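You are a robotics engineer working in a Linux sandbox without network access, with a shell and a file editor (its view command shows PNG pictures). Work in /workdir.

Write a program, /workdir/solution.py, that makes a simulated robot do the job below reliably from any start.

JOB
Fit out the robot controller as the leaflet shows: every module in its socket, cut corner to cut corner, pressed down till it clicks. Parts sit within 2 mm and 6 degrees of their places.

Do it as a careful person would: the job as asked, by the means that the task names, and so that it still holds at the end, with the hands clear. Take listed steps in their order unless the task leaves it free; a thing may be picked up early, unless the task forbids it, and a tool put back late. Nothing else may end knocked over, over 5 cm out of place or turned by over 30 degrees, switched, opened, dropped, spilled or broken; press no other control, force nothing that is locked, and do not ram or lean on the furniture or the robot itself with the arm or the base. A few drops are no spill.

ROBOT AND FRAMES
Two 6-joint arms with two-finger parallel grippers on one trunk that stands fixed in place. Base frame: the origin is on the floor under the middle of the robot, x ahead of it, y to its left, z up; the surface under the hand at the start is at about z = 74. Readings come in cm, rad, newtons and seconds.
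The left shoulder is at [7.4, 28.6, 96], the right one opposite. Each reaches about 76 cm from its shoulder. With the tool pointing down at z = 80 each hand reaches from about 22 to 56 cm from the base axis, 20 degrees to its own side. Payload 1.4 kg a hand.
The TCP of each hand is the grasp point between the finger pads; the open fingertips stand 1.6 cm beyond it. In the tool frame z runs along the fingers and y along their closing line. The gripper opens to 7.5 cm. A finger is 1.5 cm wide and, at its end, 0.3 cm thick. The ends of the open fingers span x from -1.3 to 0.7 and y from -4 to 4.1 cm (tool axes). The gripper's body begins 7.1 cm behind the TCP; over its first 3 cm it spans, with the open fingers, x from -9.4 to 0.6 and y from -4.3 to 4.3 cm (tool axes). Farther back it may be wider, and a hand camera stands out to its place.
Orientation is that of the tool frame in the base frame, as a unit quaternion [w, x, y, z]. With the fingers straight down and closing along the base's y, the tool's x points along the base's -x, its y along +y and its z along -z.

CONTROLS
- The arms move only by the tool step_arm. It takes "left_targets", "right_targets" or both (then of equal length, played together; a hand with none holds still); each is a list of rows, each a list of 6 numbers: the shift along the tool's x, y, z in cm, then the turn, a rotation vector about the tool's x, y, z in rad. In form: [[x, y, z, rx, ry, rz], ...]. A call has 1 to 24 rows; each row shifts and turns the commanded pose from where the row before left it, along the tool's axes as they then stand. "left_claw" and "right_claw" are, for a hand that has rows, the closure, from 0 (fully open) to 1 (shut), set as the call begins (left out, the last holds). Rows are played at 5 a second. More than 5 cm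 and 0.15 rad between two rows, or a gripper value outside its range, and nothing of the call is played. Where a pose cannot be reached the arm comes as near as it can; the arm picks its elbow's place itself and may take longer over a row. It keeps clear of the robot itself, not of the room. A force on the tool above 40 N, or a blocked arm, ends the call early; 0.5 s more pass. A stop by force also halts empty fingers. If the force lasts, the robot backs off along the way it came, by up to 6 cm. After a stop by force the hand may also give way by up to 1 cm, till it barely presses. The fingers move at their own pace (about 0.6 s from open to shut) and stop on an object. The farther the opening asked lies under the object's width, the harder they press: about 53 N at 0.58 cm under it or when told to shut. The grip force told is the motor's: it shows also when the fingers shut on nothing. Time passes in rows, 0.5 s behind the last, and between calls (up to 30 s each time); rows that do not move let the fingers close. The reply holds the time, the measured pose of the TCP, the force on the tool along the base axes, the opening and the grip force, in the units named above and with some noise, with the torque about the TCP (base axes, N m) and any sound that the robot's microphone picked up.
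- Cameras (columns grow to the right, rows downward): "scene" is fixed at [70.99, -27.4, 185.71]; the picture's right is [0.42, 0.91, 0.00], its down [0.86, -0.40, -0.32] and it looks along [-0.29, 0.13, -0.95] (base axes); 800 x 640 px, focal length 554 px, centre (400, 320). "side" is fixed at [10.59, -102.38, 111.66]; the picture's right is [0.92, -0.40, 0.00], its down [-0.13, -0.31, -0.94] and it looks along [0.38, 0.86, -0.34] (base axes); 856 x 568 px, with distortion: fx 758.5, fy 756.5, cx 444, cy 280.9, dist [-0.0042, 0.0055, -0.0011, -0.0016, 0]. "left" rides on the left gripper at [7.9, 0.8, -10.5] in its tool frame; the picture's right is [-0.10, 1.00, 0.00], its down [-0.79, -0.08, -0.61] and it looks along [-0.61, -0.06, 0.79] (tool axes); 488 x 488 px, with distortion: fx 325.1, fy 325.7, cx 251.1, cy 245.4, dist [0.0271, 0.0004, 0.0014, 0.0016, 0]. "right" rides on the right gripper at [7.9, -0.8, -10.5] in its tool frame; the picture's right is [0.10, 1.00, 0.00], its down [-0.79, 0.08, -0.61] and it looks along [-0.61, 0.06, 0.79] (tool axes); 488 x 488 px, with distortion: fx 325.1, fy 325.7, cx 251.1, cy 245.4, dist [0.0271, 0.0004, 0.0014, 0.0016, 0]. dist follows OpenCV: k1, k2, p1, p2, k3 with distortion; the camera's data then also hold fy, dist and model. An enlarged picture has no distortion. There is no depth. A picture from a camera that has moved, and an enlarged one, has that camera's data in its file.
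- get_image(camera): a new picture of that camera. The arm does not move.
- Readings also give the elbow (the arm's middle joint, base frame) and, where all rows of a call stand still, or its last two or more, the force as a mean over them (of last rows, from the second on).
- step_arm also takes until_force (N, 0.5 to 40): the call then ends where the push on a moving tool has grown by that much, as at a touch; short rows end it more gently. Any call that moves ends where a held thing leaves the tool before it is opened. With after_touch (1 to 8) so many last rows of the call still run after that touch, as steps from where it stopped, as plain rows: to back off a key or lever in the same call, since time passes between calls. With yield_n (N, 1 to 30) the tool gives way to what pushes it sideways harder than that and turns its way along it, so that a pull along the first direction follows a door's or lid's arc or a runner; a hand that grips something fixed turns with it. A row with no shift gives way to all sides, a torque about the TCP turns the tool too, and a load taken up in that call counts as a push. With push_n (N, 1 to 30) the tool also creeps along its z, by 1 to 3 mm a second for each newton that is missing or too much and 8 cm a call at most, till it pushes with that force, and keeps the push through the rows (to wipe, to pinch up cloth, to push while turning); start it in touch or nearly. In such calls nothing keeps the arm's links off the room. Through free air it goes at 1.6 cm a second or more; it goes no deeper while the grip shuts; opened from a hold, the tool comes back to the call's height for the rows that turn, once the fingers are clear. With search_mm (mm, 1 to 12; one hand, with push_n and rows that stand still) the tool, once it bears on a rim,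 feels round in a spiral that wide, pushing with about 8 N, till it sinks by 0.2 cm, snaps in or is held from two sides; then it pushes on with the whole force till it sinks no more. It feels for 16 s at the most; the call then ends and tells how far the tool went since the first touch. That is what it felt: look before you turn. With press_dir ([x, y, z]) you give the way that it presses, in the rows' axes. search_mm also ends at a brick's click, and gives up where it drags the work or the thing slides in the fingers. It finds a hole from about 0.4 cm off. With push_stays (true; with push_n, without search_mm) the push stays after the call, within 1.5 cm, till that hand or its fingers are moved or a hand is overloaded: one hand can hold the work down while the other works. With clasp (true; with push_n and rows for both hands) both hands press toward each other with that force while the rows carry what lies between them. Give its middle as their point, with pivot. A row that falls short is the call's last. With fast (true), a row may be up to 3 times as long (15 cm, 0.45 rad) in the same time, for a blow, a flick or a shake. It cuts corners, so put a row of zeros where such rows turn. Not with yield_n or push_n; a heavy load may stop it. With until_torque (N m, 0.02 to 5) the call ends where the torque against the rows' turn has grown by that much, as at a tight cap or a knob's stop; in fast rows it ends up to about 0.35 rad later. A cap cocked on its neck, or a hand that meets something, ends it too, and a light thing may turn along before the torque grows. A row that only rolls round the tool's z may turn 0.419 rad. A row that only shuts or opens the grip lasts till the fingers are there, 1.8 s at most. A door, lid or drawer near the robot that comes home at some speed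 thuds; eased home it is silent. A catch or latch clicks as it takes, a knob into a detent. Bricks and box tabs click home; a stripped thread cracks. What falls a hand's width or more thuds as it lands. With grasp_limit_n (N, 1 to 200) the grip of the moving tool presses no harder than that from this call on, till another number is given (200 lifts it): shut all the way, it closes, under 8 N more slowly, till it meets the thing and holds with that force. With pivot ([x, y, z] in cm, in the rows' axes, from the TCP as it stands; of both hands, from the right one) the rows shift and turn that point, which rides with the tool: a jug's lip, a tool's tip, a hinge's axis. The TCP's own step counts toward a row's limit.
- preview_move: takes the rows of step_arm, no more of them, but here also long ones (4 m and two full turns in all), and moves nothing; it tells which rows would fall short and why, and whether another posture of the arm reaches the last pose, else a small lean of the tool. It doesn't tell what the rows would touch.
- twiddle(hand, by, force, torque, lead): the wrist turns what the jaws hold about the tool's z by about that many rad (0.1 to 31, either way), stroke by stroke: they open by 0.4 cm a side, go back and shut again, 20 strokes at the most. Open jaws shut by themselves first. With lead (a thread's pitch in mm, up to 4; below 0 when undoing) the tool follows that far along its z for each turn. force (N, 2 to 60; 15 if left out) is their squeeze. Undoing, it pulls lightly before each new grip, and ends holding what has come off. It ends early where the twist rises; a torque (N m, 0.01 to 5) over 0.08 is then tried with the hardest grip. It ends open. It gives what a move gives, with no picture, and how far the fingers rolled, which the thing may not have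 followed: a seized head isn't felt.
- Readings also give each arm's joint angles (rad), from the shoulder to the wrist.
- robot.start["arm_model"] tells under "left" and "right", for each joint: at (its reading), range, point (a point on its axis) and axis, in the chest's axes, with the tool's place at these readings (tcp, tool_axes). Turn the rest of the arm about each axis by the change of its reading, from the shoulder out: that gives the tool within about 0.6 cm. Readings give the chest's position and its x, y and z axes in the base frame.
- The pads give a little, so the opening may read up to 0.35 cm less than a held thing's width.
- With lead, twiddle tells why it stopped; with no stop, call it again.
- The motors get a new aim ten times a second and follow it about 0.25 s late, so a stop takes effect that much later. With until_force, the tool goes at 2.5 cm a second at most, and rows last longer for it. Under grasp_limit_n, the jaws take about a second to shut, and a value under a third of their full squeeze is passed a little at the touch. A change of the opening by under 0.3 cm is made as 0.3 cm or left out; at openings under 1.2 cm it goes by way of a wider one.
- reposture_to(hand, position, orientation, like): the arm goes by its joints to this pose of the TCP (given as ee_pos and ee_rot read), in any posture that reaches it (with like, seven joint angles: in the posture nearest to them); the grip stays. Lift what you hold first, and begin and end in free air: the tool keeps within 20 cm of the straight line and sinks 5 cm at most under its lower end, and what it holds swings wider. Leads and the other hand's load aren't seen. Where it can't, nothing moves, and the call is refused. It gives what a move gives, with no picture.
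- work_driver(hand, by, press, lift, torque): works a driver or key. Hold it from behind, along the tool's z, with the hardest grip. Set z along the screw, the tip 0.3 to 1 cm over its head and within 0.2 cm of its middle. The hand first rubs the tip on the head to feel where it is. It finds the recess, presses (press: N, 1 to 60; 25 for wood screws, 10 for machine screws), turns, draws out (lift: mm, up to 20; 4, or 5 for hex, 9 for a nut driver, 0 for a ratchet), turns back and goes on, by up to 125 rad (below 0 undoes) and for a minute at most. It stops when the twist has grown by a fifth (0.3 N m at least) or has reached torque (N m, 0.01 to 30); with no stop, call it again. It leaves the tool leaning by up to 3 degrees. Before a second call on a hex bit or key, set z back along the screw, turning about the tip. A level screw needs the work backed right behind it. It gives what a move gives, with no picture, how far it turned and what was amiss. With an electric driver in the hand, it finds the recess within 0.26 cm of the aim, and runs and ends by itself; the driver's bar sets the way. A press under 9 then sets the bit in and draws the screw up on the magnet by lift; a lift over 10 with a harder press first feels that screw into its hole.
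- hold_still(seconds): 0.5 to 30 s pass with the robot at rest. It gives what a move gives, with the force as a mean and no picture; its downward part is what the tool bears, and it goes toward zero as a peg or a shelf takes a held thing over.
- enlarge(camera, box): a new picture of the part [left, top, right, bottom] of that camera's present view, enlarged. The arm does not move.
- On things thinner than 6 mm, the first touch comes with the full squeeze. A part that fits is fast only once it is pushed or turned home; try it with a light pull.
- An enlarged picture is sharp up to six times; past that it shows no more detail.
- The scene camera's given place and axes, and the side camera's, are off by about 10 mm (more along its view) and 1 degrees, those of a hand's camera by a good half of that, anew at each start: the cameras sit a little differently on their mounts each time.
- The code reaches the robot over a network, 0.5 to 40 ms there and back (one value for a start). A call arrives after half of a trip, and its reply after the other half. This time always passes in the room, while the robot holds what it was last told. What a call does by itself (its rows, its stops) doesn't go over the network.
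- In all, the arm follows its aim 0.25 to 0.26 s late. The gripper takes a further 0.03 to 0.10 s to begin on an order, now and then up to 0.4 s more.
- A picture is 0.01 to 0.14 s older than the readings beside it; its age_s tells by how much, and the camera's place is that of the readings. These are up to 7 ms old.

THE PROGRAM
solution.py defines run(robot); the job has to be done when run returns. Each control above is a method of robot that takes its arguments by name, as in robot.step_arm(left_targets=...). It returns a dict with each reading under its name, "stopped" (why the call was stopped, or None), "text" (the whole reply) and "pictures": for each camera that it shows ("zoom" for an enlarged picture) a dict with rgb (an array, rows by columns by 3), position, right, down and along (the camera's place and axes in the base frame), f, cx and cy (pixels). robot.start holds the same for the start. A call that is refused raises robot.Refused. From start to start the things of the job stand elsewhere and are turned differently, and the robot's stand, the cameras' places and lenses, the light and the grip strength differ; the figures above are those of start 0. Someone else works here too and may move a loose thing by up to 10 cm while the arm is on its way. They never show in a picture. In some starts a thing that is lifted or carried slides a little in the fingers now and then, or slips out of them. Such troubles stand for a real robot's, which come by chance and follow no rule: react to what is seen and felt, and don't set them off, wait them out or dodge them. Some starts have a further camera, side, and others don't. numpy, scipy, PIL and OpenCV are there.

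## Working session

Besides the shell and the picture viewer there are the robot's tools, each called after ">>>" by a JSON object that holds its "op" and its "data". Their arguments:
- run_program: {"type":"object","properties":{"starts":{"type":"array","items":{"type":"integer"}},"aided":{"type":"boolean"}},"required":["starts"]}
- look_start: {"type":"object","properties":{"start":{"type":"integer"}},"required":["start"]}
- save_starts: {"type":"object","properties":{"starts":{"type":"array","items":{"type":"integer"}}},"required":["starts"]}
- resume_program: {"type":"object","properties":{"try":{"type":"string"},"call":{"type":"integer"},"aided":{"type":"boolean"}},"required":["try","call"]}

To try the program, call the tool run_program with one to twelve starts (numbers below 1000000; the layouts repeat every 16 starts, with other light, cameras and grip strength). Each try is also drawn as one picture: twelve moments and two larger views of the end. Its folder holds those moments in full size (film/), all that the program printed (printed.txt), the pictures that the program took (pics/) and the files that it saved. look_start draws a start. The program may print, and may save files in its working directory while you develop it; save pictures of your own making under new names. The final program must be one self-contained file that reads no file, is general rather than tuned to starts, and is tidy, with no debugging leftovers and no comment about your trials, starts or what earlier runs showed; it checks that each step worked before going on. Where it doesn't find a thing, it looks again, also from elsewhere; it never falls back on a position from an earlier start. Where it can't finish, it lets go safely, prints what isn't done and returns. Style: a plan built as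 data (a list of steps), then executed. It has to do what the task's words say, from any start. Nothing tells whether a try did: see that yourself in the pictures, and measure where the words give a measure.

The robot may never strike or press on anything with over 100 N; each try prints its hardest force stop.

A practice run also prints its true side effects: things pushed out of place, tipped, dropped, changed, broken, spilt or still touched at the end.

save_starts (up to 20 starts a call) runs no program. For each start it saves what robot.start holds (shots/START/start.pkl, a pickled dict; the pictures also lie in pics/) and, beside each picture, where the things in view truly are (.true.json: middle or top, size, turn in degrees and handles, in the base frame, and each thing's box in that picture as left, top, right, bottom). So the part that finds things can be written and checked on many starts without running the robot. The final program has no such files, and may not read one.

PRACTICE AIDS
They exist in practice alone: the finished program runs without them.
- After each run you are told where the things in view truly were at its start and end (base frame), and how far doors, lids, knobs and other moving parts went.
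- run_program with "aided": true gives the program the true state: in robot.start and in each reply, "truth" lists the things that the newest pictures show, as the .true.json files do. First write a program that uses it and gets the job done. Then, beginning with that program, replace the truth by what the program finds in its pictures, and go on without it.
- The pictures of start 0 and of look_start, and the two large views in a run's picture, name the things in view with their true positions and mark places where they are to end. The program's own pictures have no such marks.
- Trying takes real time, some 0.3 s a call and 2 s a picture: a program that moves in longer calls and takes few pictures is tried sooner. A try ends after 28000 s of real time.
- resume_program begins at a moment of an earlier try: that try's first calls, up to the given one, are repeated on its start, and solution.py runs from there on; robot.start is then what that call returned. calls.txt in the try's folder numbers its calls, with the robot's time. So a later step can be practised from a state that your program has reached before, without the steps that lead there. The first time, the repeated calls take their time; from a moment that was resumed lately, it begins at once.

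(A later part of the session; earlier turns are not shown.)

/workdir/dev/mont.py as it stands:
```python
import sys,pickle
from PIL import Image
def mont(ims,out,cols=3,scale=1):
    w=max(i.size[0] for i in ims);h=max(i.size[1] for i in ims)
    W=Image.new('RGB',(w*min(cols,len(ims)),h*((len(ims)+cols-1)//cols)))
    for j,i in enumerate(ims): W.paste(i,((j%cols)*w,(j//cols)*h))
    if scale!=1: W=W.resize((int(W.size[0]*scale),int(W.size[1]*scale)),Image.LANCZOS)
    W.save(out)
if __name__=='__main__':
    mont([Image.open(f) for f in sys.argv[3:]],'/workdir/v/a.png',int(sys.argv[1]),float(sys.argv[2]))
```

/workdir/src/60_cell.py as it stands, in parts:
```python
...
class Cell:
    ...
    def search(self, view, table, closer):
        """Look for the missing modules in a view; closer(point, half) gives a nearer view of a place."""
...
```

```bash
cd /workdir/runs; for d in $(ls -d 0* | tail -2); do echo $d; grep -E "PLAN|TROUBLE|STOPPED|TEXT|Error|survey" $d/log.txt | cut -c1-150; done
```

```text
012_start0
[27 8] survey missing [] board (50.0,-10.9,76.40)+z/0 yaw-90 leaflet (64.5,-10.0,74.00)+z/0 yaw-2
[118 182] PLAN left power supply (54.3,38.1,76.00)+x/0 yaw-70 z90 -> (53.0,39.0,77.60)-y/0 yaw-90 q [-27.78  67.7   62.08  53.36  52.61  86.36]
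[145 215] PLAN left power supply (53.5,39.2,77.60)-y/0 yaw-90 x45 -> PSU q [  7.01  67.96  64.48  53.42 131.75 -75.36]
[178 254] TEXT heard: snap
[183 259] PLAN right processor module (47.8,-38.9,75.00)+x/0 yaw105 y45 -> CPU q [-20.14  30.93 134.41 -26.73  64.71 -29.42]
[218 304] TEXT heard: snap
[223 309] PLAN left large amplifier (35.2,31.6,75.30)+x/0 yaw-106 y55 -> (32.0,6.0,77.50)+z/0 yaw60 q [ 0.16 63.72 75.72 73.45 95.71 -8.17]
[264 360] PLAN right large amplifier (32.1,6.0,77.50)+z/0 yaw60 x20 -> J1 q [ 53.07  48.97  75.16  56.33  68.29 -99.92]
[301 410] TEXT heard: snap
[306 416] PLAN right large amplifier (27.2,-1.2,75.30)+x/0 yaw-130 y50 -> (26.0,-3.0,77.50)+z/0 yaw-30 q [  39.84   40.91  105.28   40.34   48.89 -105
[338 453] PLAN right large amplifier (25.9,-2.9,77.50)+z/0 yaw-30 x20 -> J2 q [ 54.62  20.46 124.81  12.4   86.56  -7.1 ]
[366 485] TEXT heard: snap
[371 490] PLAN left large amplifier (64.4,25.2,75.30)+x/0 yaw96 y40 -> (32.0,0.0,77.50)+z/0 yaw-120 q [  4.66  54.7   90.65 -16.74  95.91  12.02]
[405 536] PLAN right large amplifier (32.0,0.1,77.50)+z/0 yaw-120 x10 -> J3 q [48.23 37.9  95.19 42.6  98.33 75.73]
[438 577] TEXT heard: snap
[443 582] PLAN right small amplifier (33.5,-38.5,75.00)+x/0 yaw-6 y45 -> J4 q [  7.18  30.82 128.12  32.31 132.54 105.32]
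[470 616] TEXT heard: snap
[475 622] PLAN right small amplifier (38.2,-60.3,75.00)+x/0 yaw-174 z90 -> (32.0,0.0,75.00)+x/0 yaw150 q [-39.07  54.92  75.22  48.01  88.98 -47.31]
[501 654] PLAN right small amplifier (32.1,0.1,75.00)+x/0 yaw150 y40 -> J5 q [ 45.98  29.55 147.02 -48.47  77.94 -11.37]
[529 692] TEXT heard: snap
[534 697] PLAN right small amplifier (58.3,-46.5,75.00)+x/0 yaw-59 z90 -> (32.0,0.0,75.00)+x/0 yaw150 q [-15.78  66.9   50.71  45.28 102.76  39.12]
[559 724] TROUBLE the fingers do not get around the small amplifier
[560 724] PLAN right small amplifier (58.3,-46.6,75.00)+x/0 yaw-59 z90 -> (32.0,0.0,75.00)+x/0 yaw150 q [-15.86  66.96  50.59  45.32 102.73  39.02]
[599 767] PLAN right small amplifier (31.9,-0.0,75.00)+x/0 yaw150 y40 -> J6 q [ 46.86  31.05 143.08 -46.14  78.43 -10.91]
[627 802] TEXT heard: snap
[632 808] PLAN left safety relay (32.2,21.2,75.10)+x/0 yaw-109 y55 -> (35.0,-3.0,76.10)+z/0 yaw-150 q [16.12 63.58 75.97 74.16 88.05  2.68]
[657 842] PLAN left safety relay (35.1,-3.0,76.10)+z/0 yaw-150 y0 -> K1 q [ 52.8   45.11  89.4   43.69  86.89 -92.09]
[691 879] TEXT heard: snap
[696 884] PLAN left safety relay (48.5,18.2,75.10)+x/0 yaw-30 y60 -> (35.0,-3.0,76.10)+z/0 yaw-150 q [-2.42 73.79 49.22 72.49 61.95 58.78]
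[722 917] PLAN left safety relay (35.1,-2.9,76.10)+z/0 yaw-150 y0 -> K2 q [ 52.71  44.96  89.79  43.52  86.91 -92.38]
[750 951] TEXT heard: snap
[755 956] PLAN left fuse carrier (43.6,37.8,74.70)+x/0 yaw59 y40 -> (35.0,0.0,75.60)+z/0 yaw-120 q [-30.14  32.06 133.86 -17.3   45.3  -44.69]
[780 986] PLAN left fuse carrier (35.1,0.1,75.60)+z/0 yaw-120 x10 -> F1 q [43.44 41.58 95.75 31.07 89.22 17.96]
[810 1016] TEXT heard: snap
[815 1021] PLAN left fuse carrier (58.2,14.3,74.70)+x/0 yaw-125 y110 -> (35.0,-3.0,74.70)+x/0 yaw120 q [ 13.89  63.74  57.56  38.    80.18 -14.64]
[848 1058] PLAN right fuse carrier (35.0,-3.1,74.70)+x/0 yaw120 y40 -> F2 q [ 49.85  29.88 145.17 -45.89 103.83  10.8 ]
[881 1103] TEXT heard: snap
[886 1108] PLAN right backup battery (37.1,-11.7,75.20)+x/0 yaw-150 z90 -> (35.0,-3.0,75.20)+x/0 yaw120 q [31.59 43.88 96.44 37.55 88.19 -1.47]
[912 1138] PLAN right backup battery (35.1,-2.8,75.20)+x/0 yaw120 y40 -> BAT q [ 49.81  30.32 143.99 -45.25 103.72  10.69]
[943 1174] TEXT heard: snap
[948 1179] PLAN right green terminal block (36.4,-22.2,74.90)+x/0 yaw102 z90 -> (35.0,-18.0,74.90)+x/0 yaw30 q [ 24.06  30.12 122.07  26.22  88.33 -80
[974 1210] PLAN left green terminal block (35.2,-18.0,74.90)+x/0 yaw30 y40 -> (35.0,-9.0,75.50)+z/0 yaw-150 q [ 56.95  47.32 105.79 -25.44  85.22   3.
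[1002 1251] PLAN right green terminal block (35.2,-8.9,75.50)+z/0 yaw-150 x10 -> X1 q [ 35.46  33.78 109.49  35.64  98.61  93.12]
[1034 1290] TEXT heard: snap
[1039 1295] PLAN right red terminal block (29.9,-49.4,74.90)+x/0 yaw165 y55 -> (35.0,-3.0,75.50)+z/0 yaw-150 q [-59.21  52.84  96.57  54.06  64.59  38
[1064 1326] PLAN right red terminal block (35.0,-3.0,75.50)+z/0 yaw-150 x10 -> X2 q [ 42.46  40.34  97.63  42.11  98.36 100.19]
[1091 1357] STOPPED stopped in row 2 (right hand): the force on the tool passed its limit at 40 N (the readings are from after the stop); the commande
[1091 1357] TEXT heard: snap
[1096 1361] PLAN right grey terminal block (45.1,-51.5,74.90)+x/0 yaw-100 z90 -> (35.0,-3.0,74.90)+x/0 yaw120 q [ -22.73   47.73   89.33   41.42   89.
[1121 1391] PLAN right grey terminal block (34.9,-2.9,74.90)+x/0 yaw120 y40 -> X3 q [ 49.82  30.27 144.23 -45.54 103.38  10.37]
[1152 1430] TEXT heard: snap
012_start8
[22 7] survey missing [] board (51.3,4.8,76.40)+z/0 yaw-90 leaflet (73.1,6.3,74.00)+z/0 yaw-7
[112 173] PLAN left large amplifier (65.1,23.2,75.30)+x/0 yaw1 z90 -> (26.0,30.0,77.60)-y/0 yaw-0 q [ 7.4  58.66 73.04 14.9  94.65  9.67]
[139 207] PLAN left power supply (69.2,38.8,76.00)+x/0 yaw14 z90 -> (26.0,15.0,77.60)-y/0 yaw30 q [ -6.81  59.96  80.37 -13.84  96.1    7.09]
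[168 244] PLAN left power supply (25.9,15.0,77.60)-y/0 yaw30 x45 -> PSU q [ 10.33  53.56 100.75  65.24  62.39  33.4 ]
[199 280] TEXT heard: snap
[204 286] PLAN right processor module (63.8,-29.7,75.00)+x/0 yaw-103 y120 -> (38.0,-33.0,75.00)+x/0 yaw-120 q [ 1.37 58.17 70.9  18.61 96.56 18.51]
[236 324] PLAN right processor module (38.2,-33.0,75.00)+x/0 yaw-120 y55 -> (35.0,0.0,77.20)+z/0 yaw-120 q [-13.58  65.54  70.99  75.01  79.78  19.33]
[264 357] PLAN left processor module (35.2,0.0,77.20)+z/0 yaw-120 x20 -> CPU q [ 46.11  34.46 104.7   22.93  95.26  18.17]
[292 393] TEXT heard: snap
[297 398] PLAN left large amplifier (26.1,30.1,77.60)-y/0 yaw0 x45 -> J1 q [-0.87 59.02 90.56 77.74 90.35  1.84]
[309 415] STOPPED stopped in row 11 (left hand): the held thing left the tool; the commanded pose is now the measured one
[309 415] TROUBLE the left arm was stopped: stopped in row 11 (left hand): the held thing left the tool; the commanded pose is now the measured one
[315 420] survey missing [] board (51.3,4.8,76.40)+z/0 yaw-90 leaflet (73.1,6.3,74.00)+z/0 yaw-7
[315 420] PLAN left large amplifier (34.9,47.2,75.30)+x/0 yaw163 y40 -> (32.0,30.0,77.50)+z/0 yaw-120 q [-16.82  27.47 146.81 -26.11 129.53  46.24]
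[341 454] PLAN left large amplifier (32.1,30.2,77.50)+z/0 yaw-120 x20 -> J1 q [ -3.49   7.46 143.47  14.07  78.85 -29.23]
[368 485] TEXT heard: snap
[373 490] PLAN left large amplifier (39.3,37.9,75.30)+x/0 yaw-111 z90 -> (41.0,48.0,77.60)-y/0 yaw-60 q [-28.86  64.15  74.14  71.92  67.99  37.52]
[400 523] PLAN left large amplifier (41.4,48.2,77.60)-y/0 yaw-60 x45 -> J2 q [ -5.    65.06  72.45  67.43 129.78 -54.12]
[438 568] TEXT heard: snap
[443 574] PLAN left large amplifier (36.1,9.5,75.30)+x/0 yaw-96 z90 -> (26.0,15.0,77.60)-y/0 yaw30 q [ 17.56  34.66 125.41   8.47  40.74 -70.07]
[479 616] PLAN left large amplifier (25.9,14.9,77.60)-y/0 yaw30 x45 -> J3 q [10.17 54.   99.93 65.89 62.62 33.09]
[511 653] TEXT heard: snap
[516 659] PLAN right small amplifier (50.4,-46.5,75.00)+x/0 yaw37 y40 -> J4 q [-10.64  36.09 127.5  -27.98 120.57  35.97]
[548 701] TEXT heard: snap
[553 706] PLAN right small amplifier (47.4,-27.0,75.00)+x/0 yaw-61 z90 -> (35.0,12.0,75.00)+x/0 yaw150 q [   9.98   39.38  104.81   33.39   89.23 -103
[581 742] PLAN right small amplifier (35.0,11.9,75.00)+x/0 yaw150 y40 -> J5 q [ 55.9   38.46 124.91 -36.72  86.01   3.37]
[653 828] TROUBLE the small amplifier does not go into J5
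[672 849] PLAN right small amplifier (35.3,3.7,76.80)+z/0 yaw-25 y20 -> J5 q [  48.02   48.7    79.97   54.78   69.91 -102.69]
[676 857] TROUBLE the small amplifier is not where it was
[681 866] survey missing [] board (51.3,4.8,76.40)+z/0 yaw-90 leaflet (73.1,6.3,74.00)+z/0 yaw-7
[681 866] PLAN right small amplifier (35.6,2.5,75.00)+x/0 yaw65 y40 -> J5 q [ 64.06  47.3   96.89  31.04 139.43  93.52]
[710 904] TEXT heard: snap
[715 910] PLAN right small amplifier (26.2,-23.8,75.00)+x/0 yaw35 z90 -> (35.0,9.0,75.00)+x/0 yaw150 q [ 22.87  25.25 134.19  27.77  91.18  -6.88]
[741 941] PLAN right small amplifier (35.2,9.2,75.00)+x/0 yaw150 y40 -> J6 q [ 53.43  38.45 125.17 -36.8   84.18   1.84]
[765 973] TEXT heard: snap
[770 979] PLAN left safety relay (50.2,32.9,75.10)+x/0 yaw-128 z90 -> (35.0,3.0,75.10)+x/0 yaw60 q [-8.17 57.45 71.07 53.23 89.87 46.34]
[802 1021] PLAN left safety relay (35.3,2.8,75.10)+x/0 yaw60 y40 -> (35.0,6.0,76.10)+z/0 yaw-120 q [ 47.78  30.76 146.46 -44.35 103.35  14.44]
[827 1053] PLAN left safety relay (34.9,5.9,76.10)+z/0 yaw-120 y0 -> K1 q [ 45.99  38.24 103.08  40.33  89.59 -71.68]
[870 1094] TEXT heard: snap
[875 1099] PLAN left safety relay (52.5,50.6,75.10)+x/0 yaw-35 z90 -> (35.0,3.0,75.10)+x/0 yaw60 q [-23.21  67.51  49.75  59.05  81.36 -55.26]
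[901 1129] PLAN left safety relay (35.0,3.0,75.10)+x/0 yaw60 y40 -> (35.0,6.0,76.10)+z/0 yaw-120 q [ 48.11  30.52 147.12 -44.65 103.91  14.95]
[927 1161] PLAN left safety relay (35.1,5.9,76.10)+z/0 yaw-120 y0 -> K2 q [ 45.83  38.56 102.51  40.58  89.61 -71.92]
[960 1192] TEXT heard: snap
[965 1197] PLAN left fuse carrier (54.5,42.8,74.70)+x/0 yaw112 y40 -> (35.0,9.0,75.60)+z/0 yaw-120 q [-13.18  41.59 120.56 -30.28  97.07   8.63]
[994 1233] PLAN left fuse carrier (35.3,8.9,75.60)+z/0 yaw-120 x10 -> F1 q [ 35.08  33.7  110.89  27.06  90.55   7.55]
[1033 1272] STOPPED stopped in row 2 (left hand): the force on the tool passed its limit at 40 N (the readings are from after the stop); the commanded
[1033 1272] TEXT heard: snap
[1038 1276] PLAN left fuse carrier (28.1,23.4,74.70)+x/0 yaw172 y55 -> (35.0,0.0,75.60)+z/0 yaw120 q [ 46.27  41.72 123.24  40.26 116.66 -44.17]
[1062 1306] PLAN left fuse carrier (35.1,-0.1,75.60)+z/0 yaw120 x10 -> F2 q [  47.4    43.94   91.68   48.21   79.79 -100.64]
[1088 1336] TEXT heard: snap
[1093 1341] PLAN left backup battery (30.4,-8.3,75.20)+x/0 yaw-63 z90 -> (35.0,3.0,75.20)+x/0 yaw60 q [57.76 62.93 59.4  58.99 89.62 -2.67]
[1121 1372] PLAN left backup battery (35.1,2.9,75.20)+x/0 yaw60 y40 -> (35.0,3.0,76.00)+z/0 yaw-120 q [ 47.95  30.83 146.22 -44.19 103.7   14.75]
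[1147 1404] PLAN left backup battery (35.0,3.2,76.00)+z/0 yaw-120 y0 -> BAT q [ 48.58  42.27  96.11  43.18  89.6  -68.97]
[1175 1430] TEXT heard: snap
[1180 1436] PLAN right green terminal block (38.6,-23.1,74.90)+x/0 yaw-55 z90 -> (35.0,0.0,74.90)+x/0 yaw30 q [  5.49  32.01 118.56  26.71  89.27  65.
[1207 1471] PLAN right green terminal block (34.9,0.0,74.90)+x/0 yaw30 y55 -> (35.0,9.0,75.50)+z/0 yaw-120 q [ 64.79  69.33  60.12  69.35 117.23 -44.2
[1234 1503] PLAN right green terminal block (35.3,9.4,75.50)+z/0 yaw-120 x10 -> X1 q [53.67 56.2  67.27 52.17 99.16 89.21]
[1261 1532] TEXT heard: snap
[1266 1537] PLAN right red terminal block (67.4,-47.1,74.90)+x/0 yaw60 y40 -> X2 q [-13.17  59.46  79.95 -11.16 102.37  16.82]
[1335 1622] TROUBLE the red terminal block does not go into X2
```

View /workdir/runs/012_start0/film.png

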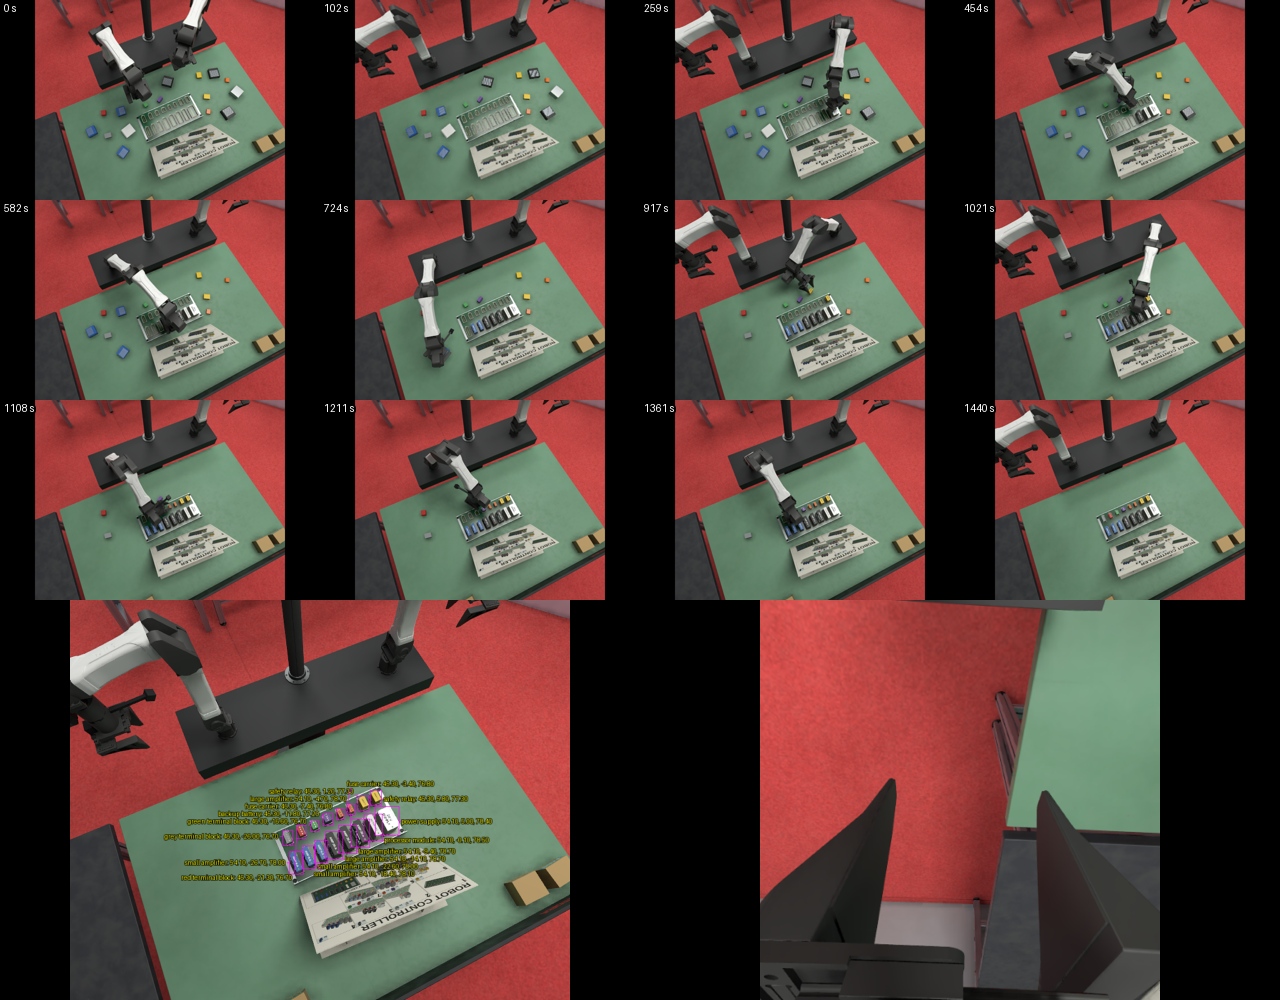

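```bash
cd /workdir/runs; cat > /workdir/dev/seg.sh <<'EOF'
#!/bin/bash
# seg.sh run from to
awk -v a=$2 -v b=$3 '{n=substr($1,2)+0; if(n>=a&&n<=b) print}' /workdir/runs/$1/log.txt | cut -c1-${4:-170}
EOF
chmod +x ../dev/seg.sh; ../dev/seg.sh 012_start0 535 560; echo; ../dev/seg.sh 012_start0 1064 1096; du -sh 012*
```

```text
[537 703]   near small amplifier 0.94 198 (58.3,-46.7,75.02)+x/0 yaw-59 off [-0.05 -0.18  0.02] 0.3 doubt 0.02 0.3s
[538 704]   align [0.13 0.04 0.1 ] 0.4 lag -0.09
[539 704]   near small amplifier 0.95 198 (58.3,-46.7,75.03)+x/0 yaw-59 off [0.01 0.03 0.01] 0.1 doubt 0.017 0.4s
[541 706]   align [0.03 0.04 0.04] 0.3 lag -0.68
[543 709]   align [ 0.06 -0.07  0.2 ] 0.1 lag -0.81
[544 709]   near small amplifier 0.95 198 (58.3,-46.7,75.05)+x/0 yaw-59 off [-0.02 -0.01  0.03] 0.1 doubt 0.017 0.3s
[545 710]   align [0.09 0.04 0.15] 0.1 lag -0.64
[547 713]   align [-0.06  0.11  0.1 ] 0.4 lag -1.0
[548 713]   near small amplifier 0.95 198 (58.3,-46.6,75.10)+x/0 yaw-59 off [0.06 0.1  0.05] 0.1 doubt 0.018 0.4s
[552 716]   align [-0.02  0.11 -0.03] 0.2 lag -0.9
[554 719]   align [-0.01  0.08  0.09] 0.1 lag -1.08
[555 719]   near small amplifier 0.95 198 (58.3,-46.6,75.11)+x/0 yaw-59 off [-0.   -0.02  0.01] 0.0 doubt 0.018 0.3s
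[557 721]   align [-0.04  0.05  0.02] 0.2 lag -0.51
[559 724] TROUBLE the fingers do not get around the small amplifier
[560 724] PLAN right small amplifier (58.3,-46.6,75.00)+x/0 yaw-59 z90 -> (32.0,0.0,75.00)+x/0 yaw150 q [-15.86  66.96  50.59  45.32 102.73  39.02]

[1064 1326] PLAN right red terminal block (35.0,-3.0,75.50)+z/0 yaw-150 x10 -> X2 q [ 42.46  40.34  97.63  42.11  98.36 100.19]
[1068 1335]   near red terminal block 0.87 186 (35.2,-2.7,75.58)+z/0 yaw-150 off [0.17 0.36 0.08] 0.2 doubt 0.041 0.3s
[1070 1336]   align [-0.05  0.   -0.28] 0.2 lag -0.56
[1071 1336]   near red terminal block 0.84 186 (35.2,-2.6,75.65)+z/0 yaw-150 off [-0.03  0.06  0.08] 0.2 doubt 0.03 0.3s
[1071 1336]   align [-0.06 -0.07  0.08] 0.4 lag -0.54
[1074 1341]   grip 0 1.71 F [-0.7 -0.4  1.2] lag -0.14
[1076 1342]   held red terminal block 0.92 103 off [-0.09 -0.03  0.06] [ 0.31  0.01 -0.23] y -0.03 doubt 0.03 0.2s
[1079 1347]   held red terminal block 0.9 103 off [ 0.01  0.   -0.01] [-0.16  0.   -0.05] y -0.03 doubt 0.033 0.2s
[1081 1348]   align [-0.06  0.05 -0.15] 0.3 lag -0.43
[1082 1348]   board 0.88 204 [-0.06 -0.03 -0.06 -0.13 -0.04  0.09]
[1083 1348]   held red terminal block 0.92 103 off [-0. -0.  0.] [-0.    0.01  0.05] y -0.03 doubt 0.029 0.2s
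[1084 1350]   align [-0.04  0.01  0.13] 0.1 lag -0.38
[1086 1353]   push [-0. -0. -4.] off [ 0.09 -0.15  1.03] F [-2.1  0.2 11.3]
[1087 1354]   push [-0. -0. -8.] off [-0.15 -0.16  0.36] F [-0.9 -0.7 12. ]
[1088 1354]   push [ -0.  -0. -12.] off [-0.17 -0.18  0.29] F [-0.8  0.3 15.7]
[1089 1355]   push [ -0.  -0. -16.] off [-0.21 -0.14  0.2 ] F [-0.9  0.2 20.2]
[1090 1356]   push [ -0.  -0. -20.] off [-0.23 -0.16  0.11] F [-0.9  0.9 22.2]
[1091 1357] STOPPED stopped in row 2 (right hand): the force on the tool passed its limit at 40 N (the readings are from after the stop); the commanded pose is now the me
[1091 1357] TEXT heard: snap
[1091 1357]   push [ -0.  -0. -24.] off [-0.1  -0.09  0.09] F [ 0.5  0.4 -0.3]
[1092 1358]   push [0. 0. 0.] off [-0.1  -0.04  0.07] F [0.3 0.1 3.3]
[1093 1359]   grip 2.5 2.52 F [-0.2 -0.3  0.1] lag -0.14
[1096 1361] PLAN right grey terminal block (45.1,-51.5,74.90)+x/0 yaw-100 z90 -> (35.0,-3.0,74.90)+x/0 yaw120 q [ -22.73   47.73   89.33   41.42   89.04 -105.63]
254M	012_start0
257M	012_start8
```

```bash
cd /workdir/runs; cat > ../dev/snaps.py <<'EOF'
import sys,re
for d in sys.argv[1:]:
    L=open(d+'/log.txt').read().split('\n');out=[];s=None;F=[]
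    for i,l in enumerate(L):
        m=re.search(r'PLAN .* (\w\d+) -> ([A-Z]+\d?) ',l)
        if m: s=m[2]+':'+m[1];F=[]
        m=re.search(r'push \[.*?(-?[\d.]+)\] off \[(.*?)\] F \[(.*?)\]',l)
        if m: F.append((float(m[1]),float(m[3].split()[2])))
        if 'heard: snap' in l:
            nxt=[x for x in L[i:i+3] if 'push' in x]
            out.append(f"{s}={F[-1][1] if F else 0:.0f}/{float(re.search(r'F .(.*?).$',nxt[0])[1].split()[2]) if nxt else -1:.0f}")
    print(d,*out)
EOF
python ../dev/snaps.py 012*; ../dev/seg.sh 012_start8 590 680 150; echo; ../dev/seg.sh 012_start8 1266 1356 150
```

```text
012_start0 PSU:x45=12/14 CPU:y45=11/14 J1:x20=18/20 J2:x20=20/23 J3:x10=10/12 J4:y45=17/21 J5:y40=24/25 J6:y40=13/16 K1:y0=20/23 K2:y0=18/18 F1:x10=12/16 F2:y40=17/20 BAT:y40=17/18 X1:x10=20/25 X2:x10=22/-0 X3:y40=25/29
012_start8 PSU:x45=19/17 CPU:x20=11/15 J1:x20=16/18 J2:x45=23/24 J3:x45=11/14 J4:y40=16/19 J5:y40=12/15 J6:y40=13/15 K1:y0=20/20 K2:y0=19/25 F1:x10=17/-2 F2:x10=17/20 BAT:y0=14/16 X1:x10=18/19
[591 756]   grip 0 5.92 F [-0.3 -1.4  0.9] lag -0.21
[593 757]   held small amplifier 0.82 133 off [ 0.04  0.   -0.  ] [ 0.   -0.27  0.  ] y 0.0 doubt 0.061 0.2s
[597 765]   held small amplifier 0.83 132 off [-0.02 -0.    0.03] [-0.08 -0.19 -0.  ] y -0.0 doubt 0.059 0.3s
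[598 766]   align [ 0.02 -0.08 -0.15] 0.1 lag -0.47
[599 766]   board 0.85 282 [ 0.1   0.14 -0.07 -0.04 -0.06 -0.16]
[600 766]   held small amplifier 0.84 100 off [0.15 0.   0.14] [ 0.12  4.52 -0.07] y 0.0 doubt 0.486 0.2s
[605 771]   align [-0.04  0.01  0.02] 0.3 lag -1.0
[607 774]   push [-0. -0. -4.] off [ 0.15 -0.26  0.77] F [-2.5 -0.1  6.8]
[608 775]   push [-0. -0. -8.] off [ 0.14 -0.3   0.61] F [-3.  -1.2 11.1]
[609 776]   push [ -0.  -0. -12.] off [ 0.1  -0.4   0.46] F [-1.9 -0.8 15.9]
[610 778]   push [ -0.  -0. -16.] off [-0.07 -0.19  0.35] F [-1.5 -0.9 18.4]
[611 779]   push [ -0.  -0. -20.] off [-0.13 -0.03  0.28] F [ 0.3 -5.3 20.6]
[612 780]   push [ -0.  -0. -24.] off [-0.65  1.4  -0.64] F [ 2.8 -3.6 21.5]
[613 781]   push [ -0.  -0. -28.] off [-0.75  1.58 -0.71] F [-1.8 -8.5 24.3]
[614 782]   push [ -0.  -0. -32.] off [-0.87  1.81 -0.89] F [  4.2 -11.9  26.8]
[615 783]   push [ -0.  -0. -36.] off [-1.1   1.82 -1.33] F [ -0.1 -13.2  28. ]
[616 786]   push [0. 0. 0.] off [0.   1.31 0.34] F [0.8 3.8 0.1]
[619 790]   align [ 0.08 -0.02  0.1 ] 0.3 lag -0.95
[620 790]   board 0.75 262 [-0.1  -0.03  0.02  0.01 -0.02  0.13]
[621 790]   held small amplifier 0.86 101 off [0.03 0.01 0.11] [-0.31  0.    0.41] y 0.01 doubt 0.071 0.2s
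[623 791]   align [ 0.04 -0.01 -0.04] 0.2 lag -0.34
[625 794]   push [-0. -0. -4.] off [ 0.17 -0.04  0.62] F [ 1.2 -1.1  5.3]
[626 795]   push [-0. -0. -8.] off [ 0.07 -0.01  0.43] F [-1.2 -1.1  9.6]
[627 797]   push [ -0.  -0. -12.] off [-0.02 -0.03  0.27] F [ 3.3  0.3 12.7]
[628 798]   push [ -0.  -0. -16.] off [-0.07 -0.01  0.16] F [ 1.9 -1.7 17. ]
[629 799]   push [ -0.  -0. -20.] off [-0.37  1.44 -0.52] F [ 1.9  0.4 17.2]
[630 800]   push [ -0.  -0. -24.] off [-0.54  1.53 -0.69] F [ 1.8 -4.3 20.6]
[631 801]   push [ -0.  -0. -28.] off [-0.69  1.65 -0.87] F [-1.5 -7.3 24.9]
[632 802]   push [ -0.  -0. -32.] off [-0.87  1.87 -1.09] F [  0.3 -10.8  28.1]
[633 803]   push [ -0.  -0. -36.] off [-1.    1.89 -1.37] F [  3.9 -11.7  27.6]
[634 806]   push [0. 0. 0.] off [0.06 1.34 0.22] F [-0.6  4.1 -1.4]
[637 809]   align [ 0.11 -0.13  0.17] 0.4 lag -0.59
[638 809]   board 0.78 279 [ 0.11  0.1  -0.06 -0.04 -0.   -0.13]
[639 809]   held small amplifier 0.84 100 off [-0.03 -0.    0.08] [-0.07 -0.02  0.11] y 0.01 doubt 0.07 0.2s
[641 811]   align [ 0.05 -0.04  0.06] 0.4 lag -0.41
[643 814]   push [-0. -0. -4.] off [ 0.35 -0.05  0.58] F [-0.5  0.8  5.9]
[644 816]   push [-0. -0. -8.] off [ 0.3  -0.11  0.43] F [0.1 0.2 9.7]
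[645 817]   push [ -0.  -0. -12.] off [ 0.27 -0.2   0.26] F [ 0.8  0.2 13.3]
[646 818]   push [ -0.  -0. -16.] off [0.07 0.07 0.17] F [ 1.5 -0.4 17.3]
[647 819]   push [ -0.  -0. -20.] off [0.   0.23 0.06] F [ 0.4 -3.5 20.6]
[648 820]   push [ -0.  -0. -24.] off [-0.13  0.7  -0.15] F [-2.9 -6.3 23.3]
[649 821]   push [ -0.  -0. -28.] off [-0.45  2.07 -0.93] F [-0.9 -6.4 24.6]
[650 822]   push [ -0.  -0. -32.] off [-0.63  2.52 -1.27] F [ -1.3 -10.1  25.5]
[651 823]   push [ -0.  -0. -36.] off [-0.81  2.57 -1.7 ] F [ -1.  -10.3  26.4]
[652 826]   push [0. 0. 0.] off [0.28 1.53 0.37] F [ 1.8  3.5 -0.2]
[653 828] TROUBLE the small amplifier does not go into J5
[657 836]   held small amplifier 0.86 133 off [-0.23  0.01  0.26] [ 0.22 -2.8  -0.46] y 0.02 doubt 0.07 0.3s
[659 839]   align [ 0.04 -0.07 -0.03] 0.4 lag -0.57
[668 846]   lower 2.83 F [-1.2 -0.4  0.6] lag -0.19
[669 847]   grip 7.2 7.25 F [0.6 0.8 0.2] lag -0.4
[671 849]   near small amplifier 0.61 138 (35.3,3.7,76.64)+z/1 yaw-25 off [ 0.19  0.82 -0.16] 5.3 doubt 0.117 0.3s
[672 849] PLAN right small amplifier (35.3,3.7,76.80)+z/0 yaw-25 y20 -> J5 q [  48.02   48.7    79.97   54.78   69.91 -102.69]
[676 857]   near small amplifier 0.25 178 (36.0,2.4,76.71)+z/0 yaw-25 off [ 0.69 -1.24 -0.09] 0.1 doubt 0.109 0.4s
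[676 857] TROUBLE the small amplifier is not where it was

[1266 1537] PLAN right red terminal block (67.4,-47.1,74.90)+x/0 yaw60 y40 -> X2 q [-13.17  59.46  79.95 -11.16 102.37  16.82]
[1269 1543]   near red terminal block 0.92 209 (67.3,-47.5,75.09)+x/0 yaw59 off [-0.07 -0.31  0.19] 0.7 doubt 0.024 0.3s
[1270 1544]   align [-0.   -0.1   0.05] 0.3 lag 0.57
[1271 1544]   near red terminal block 0.89 209 (67.3,-47.6,75.09)+x/0 yaw59 off [ 0.   -0.09  0.  ] 0.1 doubt 0.022 0.4s
[1272 1546]   align [-0.12 -0.03 -0.02] 0.3 lag 0.42
[1275 1550]   grip 0 3.37 F [2.4 0.3 0.8] lag 0.6
[1277 1551]   held red terminal block 0.89 124 off [-0.04  0.   -0.08] [-0.07 -0.17 -0.06] y 0.0 doubt 0.038 0.3s
[1281 1560]   held red terminal block 0.89 124 off [-0.01  0.    0.03] [-0.12  0.06  0.09] y 0.01 doubt 0.045 0.2s
[1283 1562]   align [ 0.01 -0.06 -0.21] 0.4 lag -0.2
[1284 1562]   board 0.83 190 [-0.14 -0.1  -0.03 -0.02 -0.    0.17]
[1285 1562]   held red terminal block 0.88 139 off [ 0.13 -0.02  0.21] [0.09 9.37 0.04] y -0.01 doubt 0.045 0.2s
[1289 1566]   align [-0.05  0.03  0.09] 0.1 lag -0.2
[1291 1569]   push [-0. -0. -4.] off [ 0.09 -0.14  0.73] F [-0.6 -1.1  7.3]
[1292 1570]   push [-0. -0. -8.] off [ 0.02 -0.21  0.61] F [-0.1 -0.2 10.8]
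[1293 1572]   push [ -0.  -0. -12.] off [-0.01 -0.27  0.47] F [-1.   0.  13.6]
[1294 1573]   push [ -0.  -0. -16.] off [-0.04 -0.45  0.35] F [ 0.6 -0.5 17.7]
[1295 1574]   push [ -0.  -0. -20.] off [-0.19 -0.12  0.3 ] F [-1.1 -2.8 21.5]
[1296 1575]   push [ -0.  -0. -24.] off [-0.26  0.01  0.24] F [-1.6 -8.3 25.6]
[1297 1576]   push [ -0.  -0. -28.] off [-0.51  0.02  0.06] F [ 0.8 -9.1 26.5]
[1298 1577]   push [ -0.  -0. -32.] off [-0.78  0.01 -0.43] F [  0.6 -11.3  28.5]
[1299 1578]   push [ -0.  -0. -36.] off [-0.96  0.73 -0.92] F [  1.8 -13.7  29. ]
[1300 1581]   push [0. 0. 0.] off [0.06 0.5  0.43] F [-1.6  2.3 -1.1]
[1301 1583]   align [-0.04  0.08  0.29] 0.5 lag -0.22
[1302 1583]   board 0.86 231 [ 0.02  0.08  0.06 -0.01  0.05 -0.02]
[1303 1583]   held red terminal block 0.87 132 off [-0.14 -0.02  0.02] [-0.22 -7.84  0.33] y -0.04 doubt 0.05 0.2s
[1307 1587]   align [ 0.   -0.04 -0.18] 0.4 lag -0.46
[1309 1590]   push [-0. -0. -4.] off [-0.   -0.13  0.52] F [-0.9 -0.6  5.6]
[1310 1591]   push [-0. -0. -8.] off [-0.07 -0.12  0.37] F [ 0.2 -1.5 11.2]
[1311 1592]   push [ -0.  -0. -12.] off [-0.17 -0.12  0.24] F [-1.6 -1.1 15. ]
[1312 1594]   push [ -0.  -0. -16.] off [-0.22 -0.06  0.18] F [ 1.2 -2.2 17.4]
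[1313 1595]   push [ -0.  -0. -20.] off [-0.32  0.14  0.13] F [ 2.4 -6.2 19.7]
[1314 1596]   push [ -0.  -0. -24.] off [-0.39  0.19  0.05] F [  0.2 -10.3  23.7]
[1315 1597]   push [ -0.  -0. -28.] off [-0.79  1.01 -0.55] F [  0.7 -10.5  24.2]
[1316 1598]   push [ -0.  -0. -32.] off [-0.95  1.2  -0.63] F [  0.3 -17.9  26.1]
[1317 1599]   push [ -0.  -0. -36.] off [-1.23  1.16 -1.11] F [  0.6 -17.   28.6]
[1318 1602]   push [0. 0. 0.] off [-0.07  0.72  0.25] F [ 0.5  2.7 -1.1]
[1320 1605]   align [ 0.07 -0.07  0.18] 0.3 lag -0.2
[1321 1605]   board 0.77 184 [ 0.14  0.11 -0.03 -0.01  0.03 -0.08]
[1322 1605]   held red terminal block 0.89 120 off [-0.56  0.04  0.86] [-0.07  0.49  0.07] y 0.01 doubt 0.074 0.2s
[1323 1606]   align [ 0.06 -0.03  0.01] 0.3 lag -0.14
[1325 1609]   push [-0. -0. -4.] off [ 0.04 -0.42 -0.26] F [-1.   1.   3.3]
[1326 1610]   push [-0. -0. -8.] off [-0.04 -0.49 -0.46] F [-2.1 -0.9  7.9]
[1327 1611]   push [ -0.  -0. -12.] off [-0.07 -0.52 -0.57] F [ 1.2  0.6 11.7]
[1328 1612]   push [ -0.  -0. -16.] off [-0.24 -0.37 -0.66] F [ 0.6 -2.1 14.5]
[1329 1614]   push [ -0.  -0. -20.] off [-0.42  0.   -0.77] F [ 1.4 -5.7 15. ]
[1330 1614]   push [ -0.  -0. -24.] off [-0.48  0.56 -1.05] F [ 2.8 -3.7 15.2]
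[1331 1616]   push [ -0.  -0. -28.] off [-0.68  1.24 -1.59] F [ 3.8 -7.4 18.7]
[1332 1617]   push [ -0.  -0. -32.] off [-0.84  1.21 -1.74] F [ 4.  -8.2 20.5]
[1333 1618]   push [ -0.  -0. -36.] off [-0.95  1.39 -1.79] F [  1.4 -16.   25.9]
[1334 1621]   push [0. 0. 0.] off [ 0.01  0.1  -0.28] F [ 0.1  0.8 -1.2]
[1335 1622] TROUBLE the red terminal block does not go into X2
[1339 1629]   held red terminal block 0.88 132 off [-0.02 -0.01  0.38] [0.03 7.5  0.05] y -0.0 doubt 0.069 0.2s
[1341 1632]   align [-0.12 -0.09 -0.12] 0.5 lag -0.29
[1351 1639]   lower 3.21 F [ 0.1 -0.2  1.7] lag 0.17
[1352 1640]   grip 4.6 4.55 F [0.1 0.  0.4] lag 0.09
[1354 1642]   near red terminal block 0.37 119 (35.2,-7.8,75.48)+z/0 yaw-60 off [-0.03  1.12 -0.02] 0.5 doubt 0.16 0.2s
```

```bash
cd /workdir/runs/012_start8; python ../../dev/mont.py 4 0.75 dbg/0597_held.jpg dbg/0600_held.jpg dbg/0621_held.jpg dbg/0657_held.jpg dbg/1281_held.jpg dbg/1285_held.jpg dbg/1303_held.jpg dbg/1322_held.jpg
```

```text
(no output)
```

View /workdir/v/a.png

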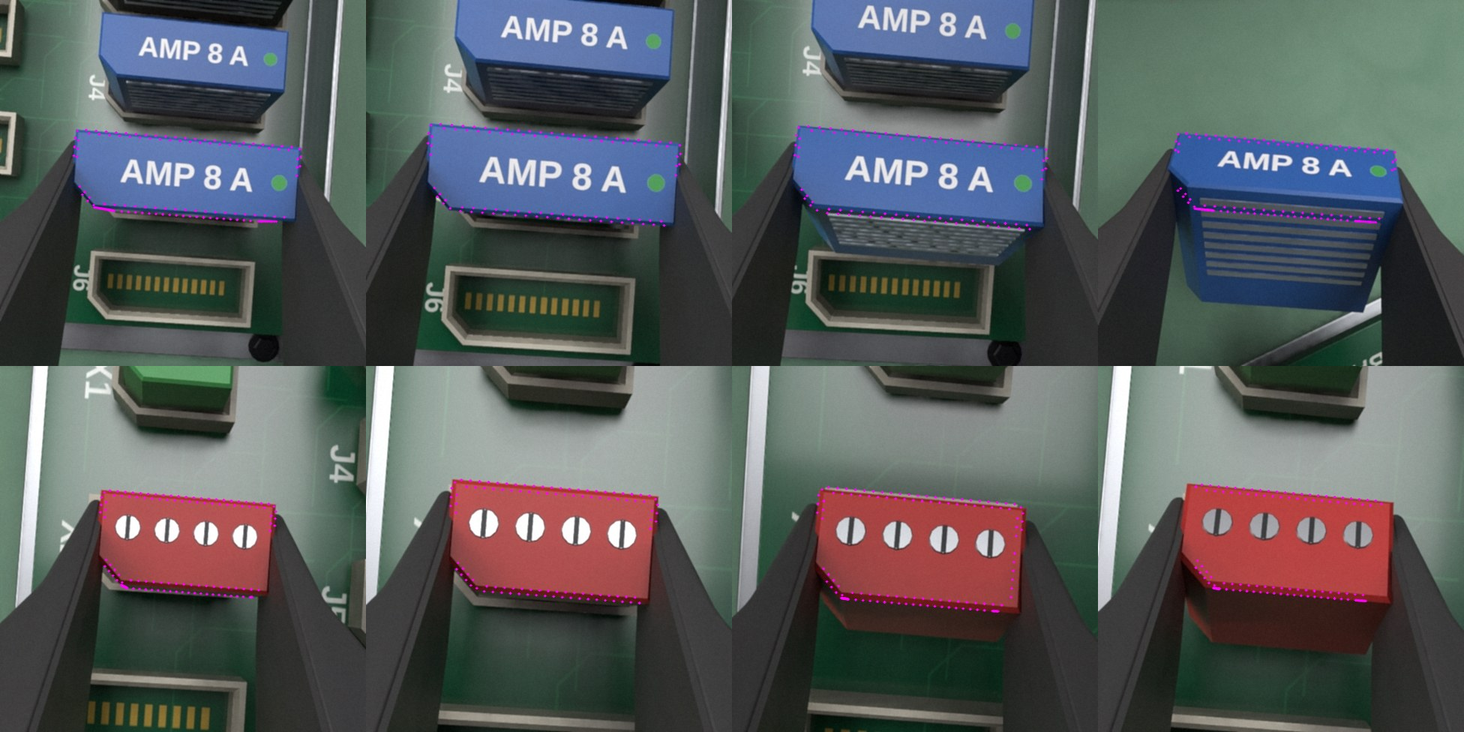

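```bash
cd /workdir/runs; cat > ../dev/prof.py <<'EOF'
import sys,re
for d in sys.argv[1:]:
    L=open(d+'/log.txt').read().split('\n');s=None;F=[];snap=False
    for i,l in enumerate(L):
        m=re.search(r'PLAN .* (\w\d+) -> ([A-Z]+\d?) ',l)
        if m: s=m[2]+':'+m[1];F=[]
        if 'heard: snap' in l: snap=True
        m=re.search(r'push \[.*?(-?[\d.]+)\] off \[(.*?)\] F \[(.*?)\]',l)
        if m:
            o=list(map(float,m[2].split()));f=float(m[3].split()[2])
            if float(m[1])==0: print(f'{s:8s}','ok  ' if snap else 'FAIL',*F[:7],f'| end {o[0]:.2f} {o[1]:.2f} {o[2]:.2f}@{f:.0f}');F=[];snap=False
            else: F.append(f"{'*' if snap else ''}{o[2]:.2f}@{f:.0f}")
EOF
python ../dev/prof.py 012*; grep -h " held " 012*/log.txt | awk '{print}' | python -c "
import sys,re
for l in sys.stdin:
    m=re.search(r'off \[(.*?)\] \[(.*?)\]',l);o=list(map(float,m[1].split()));r=list(map(float,m[2].split()))
    if abs(r[1])>1.5 or max(abs(o[0]),abs(o[2]))>.3: print(l.rstrip()[:130])"
```

```text
PSU:x45  ok   0.73@3 0.41@5 0.16@10 -0.01@12 *-0.60@14 | end 0.08 0.04 0.14@-4
CPU:y45  ok   0.46@4 0.03@8 -0.23@11 *-0.67@14 | end 0.17 0.17 -0.03@-1
J1:x20   ok   0.70@3 0.42@7 0.21@12 0.09@15 -0.15@18 *-0.69@20 | end 0.03 -0.01 0.12@-2
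J2:x20   ok   0.63@6 0.29@10 0.19@13 -0.01@16 -0.17@20 *-0.81@23 | end -0.00 -0.09 -0.00@1
J3:x10   ok   0.69@5 0.40@7 0.23@10 *-0.28@12 | end -0.01 0.06 0.14@-1
J4:y45   ok   0.65@4 0.29@8 0.14@10 -0.05@14 -0.18@17 *-0.62@21 | end 0.05 -0.05 0.14@-3
J5:y40   ok   0.53@6 0.20@9 0.00@13 -0.16@16 -0.25@19 -0.46@24 *-0.88@25 | end 0.06 0.11 -0.05@0
J6:y40   ok   0.27@6 0.08@10 -0.10@13 *-0.61@16 | end 0.11 -0.04 -0.03@1
K1:y0    ok   0.57@7 0.44@11 0.23@15 0.15@18 -0.10@20 *-0.45@23 | end -0.09 0.10 0.04@2
K2:y0    ok   0.49@7 0.32@11 0.15@13 -0.02@18 *-0.38@18 | end -0.09 0.08 0.01@0
F1:x10   ok   0.47@6 0.30@10 0.14@12 *-0.34@16 | end -0.02 0.00 0.04@0
F2:y40   ok   -0.20@5 -0.56@8 -0.72@12 -0.86@14 -0.93@17 *-1.35@20 | end 0.13 -0.06 -0.79@-2
BAT:y40  ok   0.30@7 0.14@11 -0.03@14 -0.13@17 *-0.53@18 | end -0.02 0.05 -0.06@2
X1:x10   ok   0.49@7 0.38@12 0.26@15 0.14@19 -0.09@20 *-0.52@25 | end -0.01 -0.06 -0.02@2
X2:x10   ok   1.03@11 0.36@12 0.29@16 0.20@20 0.11@22 *0.09@-0 | end -0.10 -0.04 0.07@3
X3:y40   ok   0.62@7 0.34@10 0.19@13 0.06@16 -0.04@21 -0.24@24 -0.46@25 | end -0.02 0.13 0.04@3
PSU:x45  ok   0.55@7 0.40@9 0.28@13 0.18@19 *-0.31@17 | end 0.04 -0.03 0.11@-1
CPU:x20  ok   0.45@6 0.31@9 0.20@11 *-0.26@15 | end -0.09 -0.08 0.02@-0
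J1:x20   ok   0.48@5 0.40@9 0.19@12 0.06@16 *-0.33@18 | end -0.09 -0.02 0.02@-0
J2:x45   ok   0.79@4 0.43@8 0.34@10 0.12@15 0.05@18 -0.11@23 *-0.56@24 | end 0.02 0.03 0.04@-2
J3:x45   ok   0.47@5 0.26@9 0.04@11 *-0.50@14 | end 0.04 0.11 -0.04@-0
J4:y40   ok   0.27@5 0.01@9 -0.21@12 -0.41@16 *-0.87@19 | end 0.05 -0.10 -0.10@-1
J5:y40   FAIL 0.77@7 0.61@11 0.46@16 0.35@18 0.28@21 -0.64@22 -0.71@24 | end 0.00 1.31 0.34@0
J5:y40   FAIL 0.62@5 0.43@10 0.27@13 0.16@17 -0.52@17 -0.69@21 -0.87@25 | end 0.06 1.34 0.22@-1
J5:y40   FAIL 0.58@6 0.43@10 0.26@13 0.17@17 0.06@21 -0.15@23 -0.93@25 | end 0.28 1.53 0.37@-0
J5:y40   ok   0.25@5 -0.03@8 -0.24@12 *-0.74@15 | end 0.02 -0.19 -0.09@1
J6:y40   ok   0.46@5 0.10@8 -0.11@13 *-0.63@15 | end 0.06 -0.15 0.06@-1
K1:y0    FAIL 1.10@10 1.06@14 | end 0.16 0.04 1.15@6
K1:y0    ok   0.56@8 0.46@12 0.32@17 0.28@20 *-0.15@20 | end -0.13 0.05 0.02@2
K2:y0    ok   0.71@8 0.54@11 0.38@14 0.30@18 0.08@19 *-0.20@25 | end -0.12 0.13 0.09@1
F1:x10   FAIL 1.10@9 1.05@11 | end 0.19 -0.05 1.15@5
F1:x10   ok   0.62@4 0.44@9 0.34@13 0.22@17 *0.02@-2 | end -0.06 0.08 -0.00@1
F2:x10   ok   0.58@8 0.48@12 0.38@15 0.23@17 *-0.20@20 | end -0.13 -0.11 0.02@1
BAT:y0   ok   0.56@6 0.38@11 0.27@14 *-0.19@16 | end -0.18 -0.04 0.02@2
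X1:x10   ok   0.63@6 0.34@11 0.19@12 0.05@18 *-0.47@19 | end 0.06 -0.05 0.03@-1
X2:y40   FAIL 0.73@7 0.61@11 0.47@14 0.35@18 0.30@22 0.24@26 0.06@26 | end 0.06 0.50 0.43@-1
X2:y40   FAIL 0.52@6 0.37@11 0.24@15 0.18@17 0.13@20 0.05@24 -0.55@24 | end -0.07 0.72 0.25@-1
X2:y40   FAIL -0.26@3 -0.46@8 -0.57@12 -0.66@14 -0.77@15 -1.05@15 -1.59@19 | end 0.01 0.10 -0.28@-1
[204 291]   held processor module 0.95 106 off [ 0.25  0.03 -0.07] [-0.21  2.19 -0.1 ] y -0.01 doubt 0.394 0.2s
[867 1090]   held fuse carrier 0.91 97 off [-0.41  0.05  0.7 ] [-0.06  1.53 -0.01] y 0.04 doubt 0.083 0.1s
[225 315]   held processor module 0.92 165 off [0.12 0.   0.21] [ 0.38 -1.58 -0.28] y -0.0 doubt 0.023 0.2sTraceback (most recent call last):
  File "<string>", line 4, in <module>
    m=re.search(r'off \[(.*?)\] \[(.*?)\]',l);o=list(map(float,m[1].split()));r=list(map(float,m[2].split()))
                                                               ~^^^
TypeError: 'NoneType' object is not subscriptable
```

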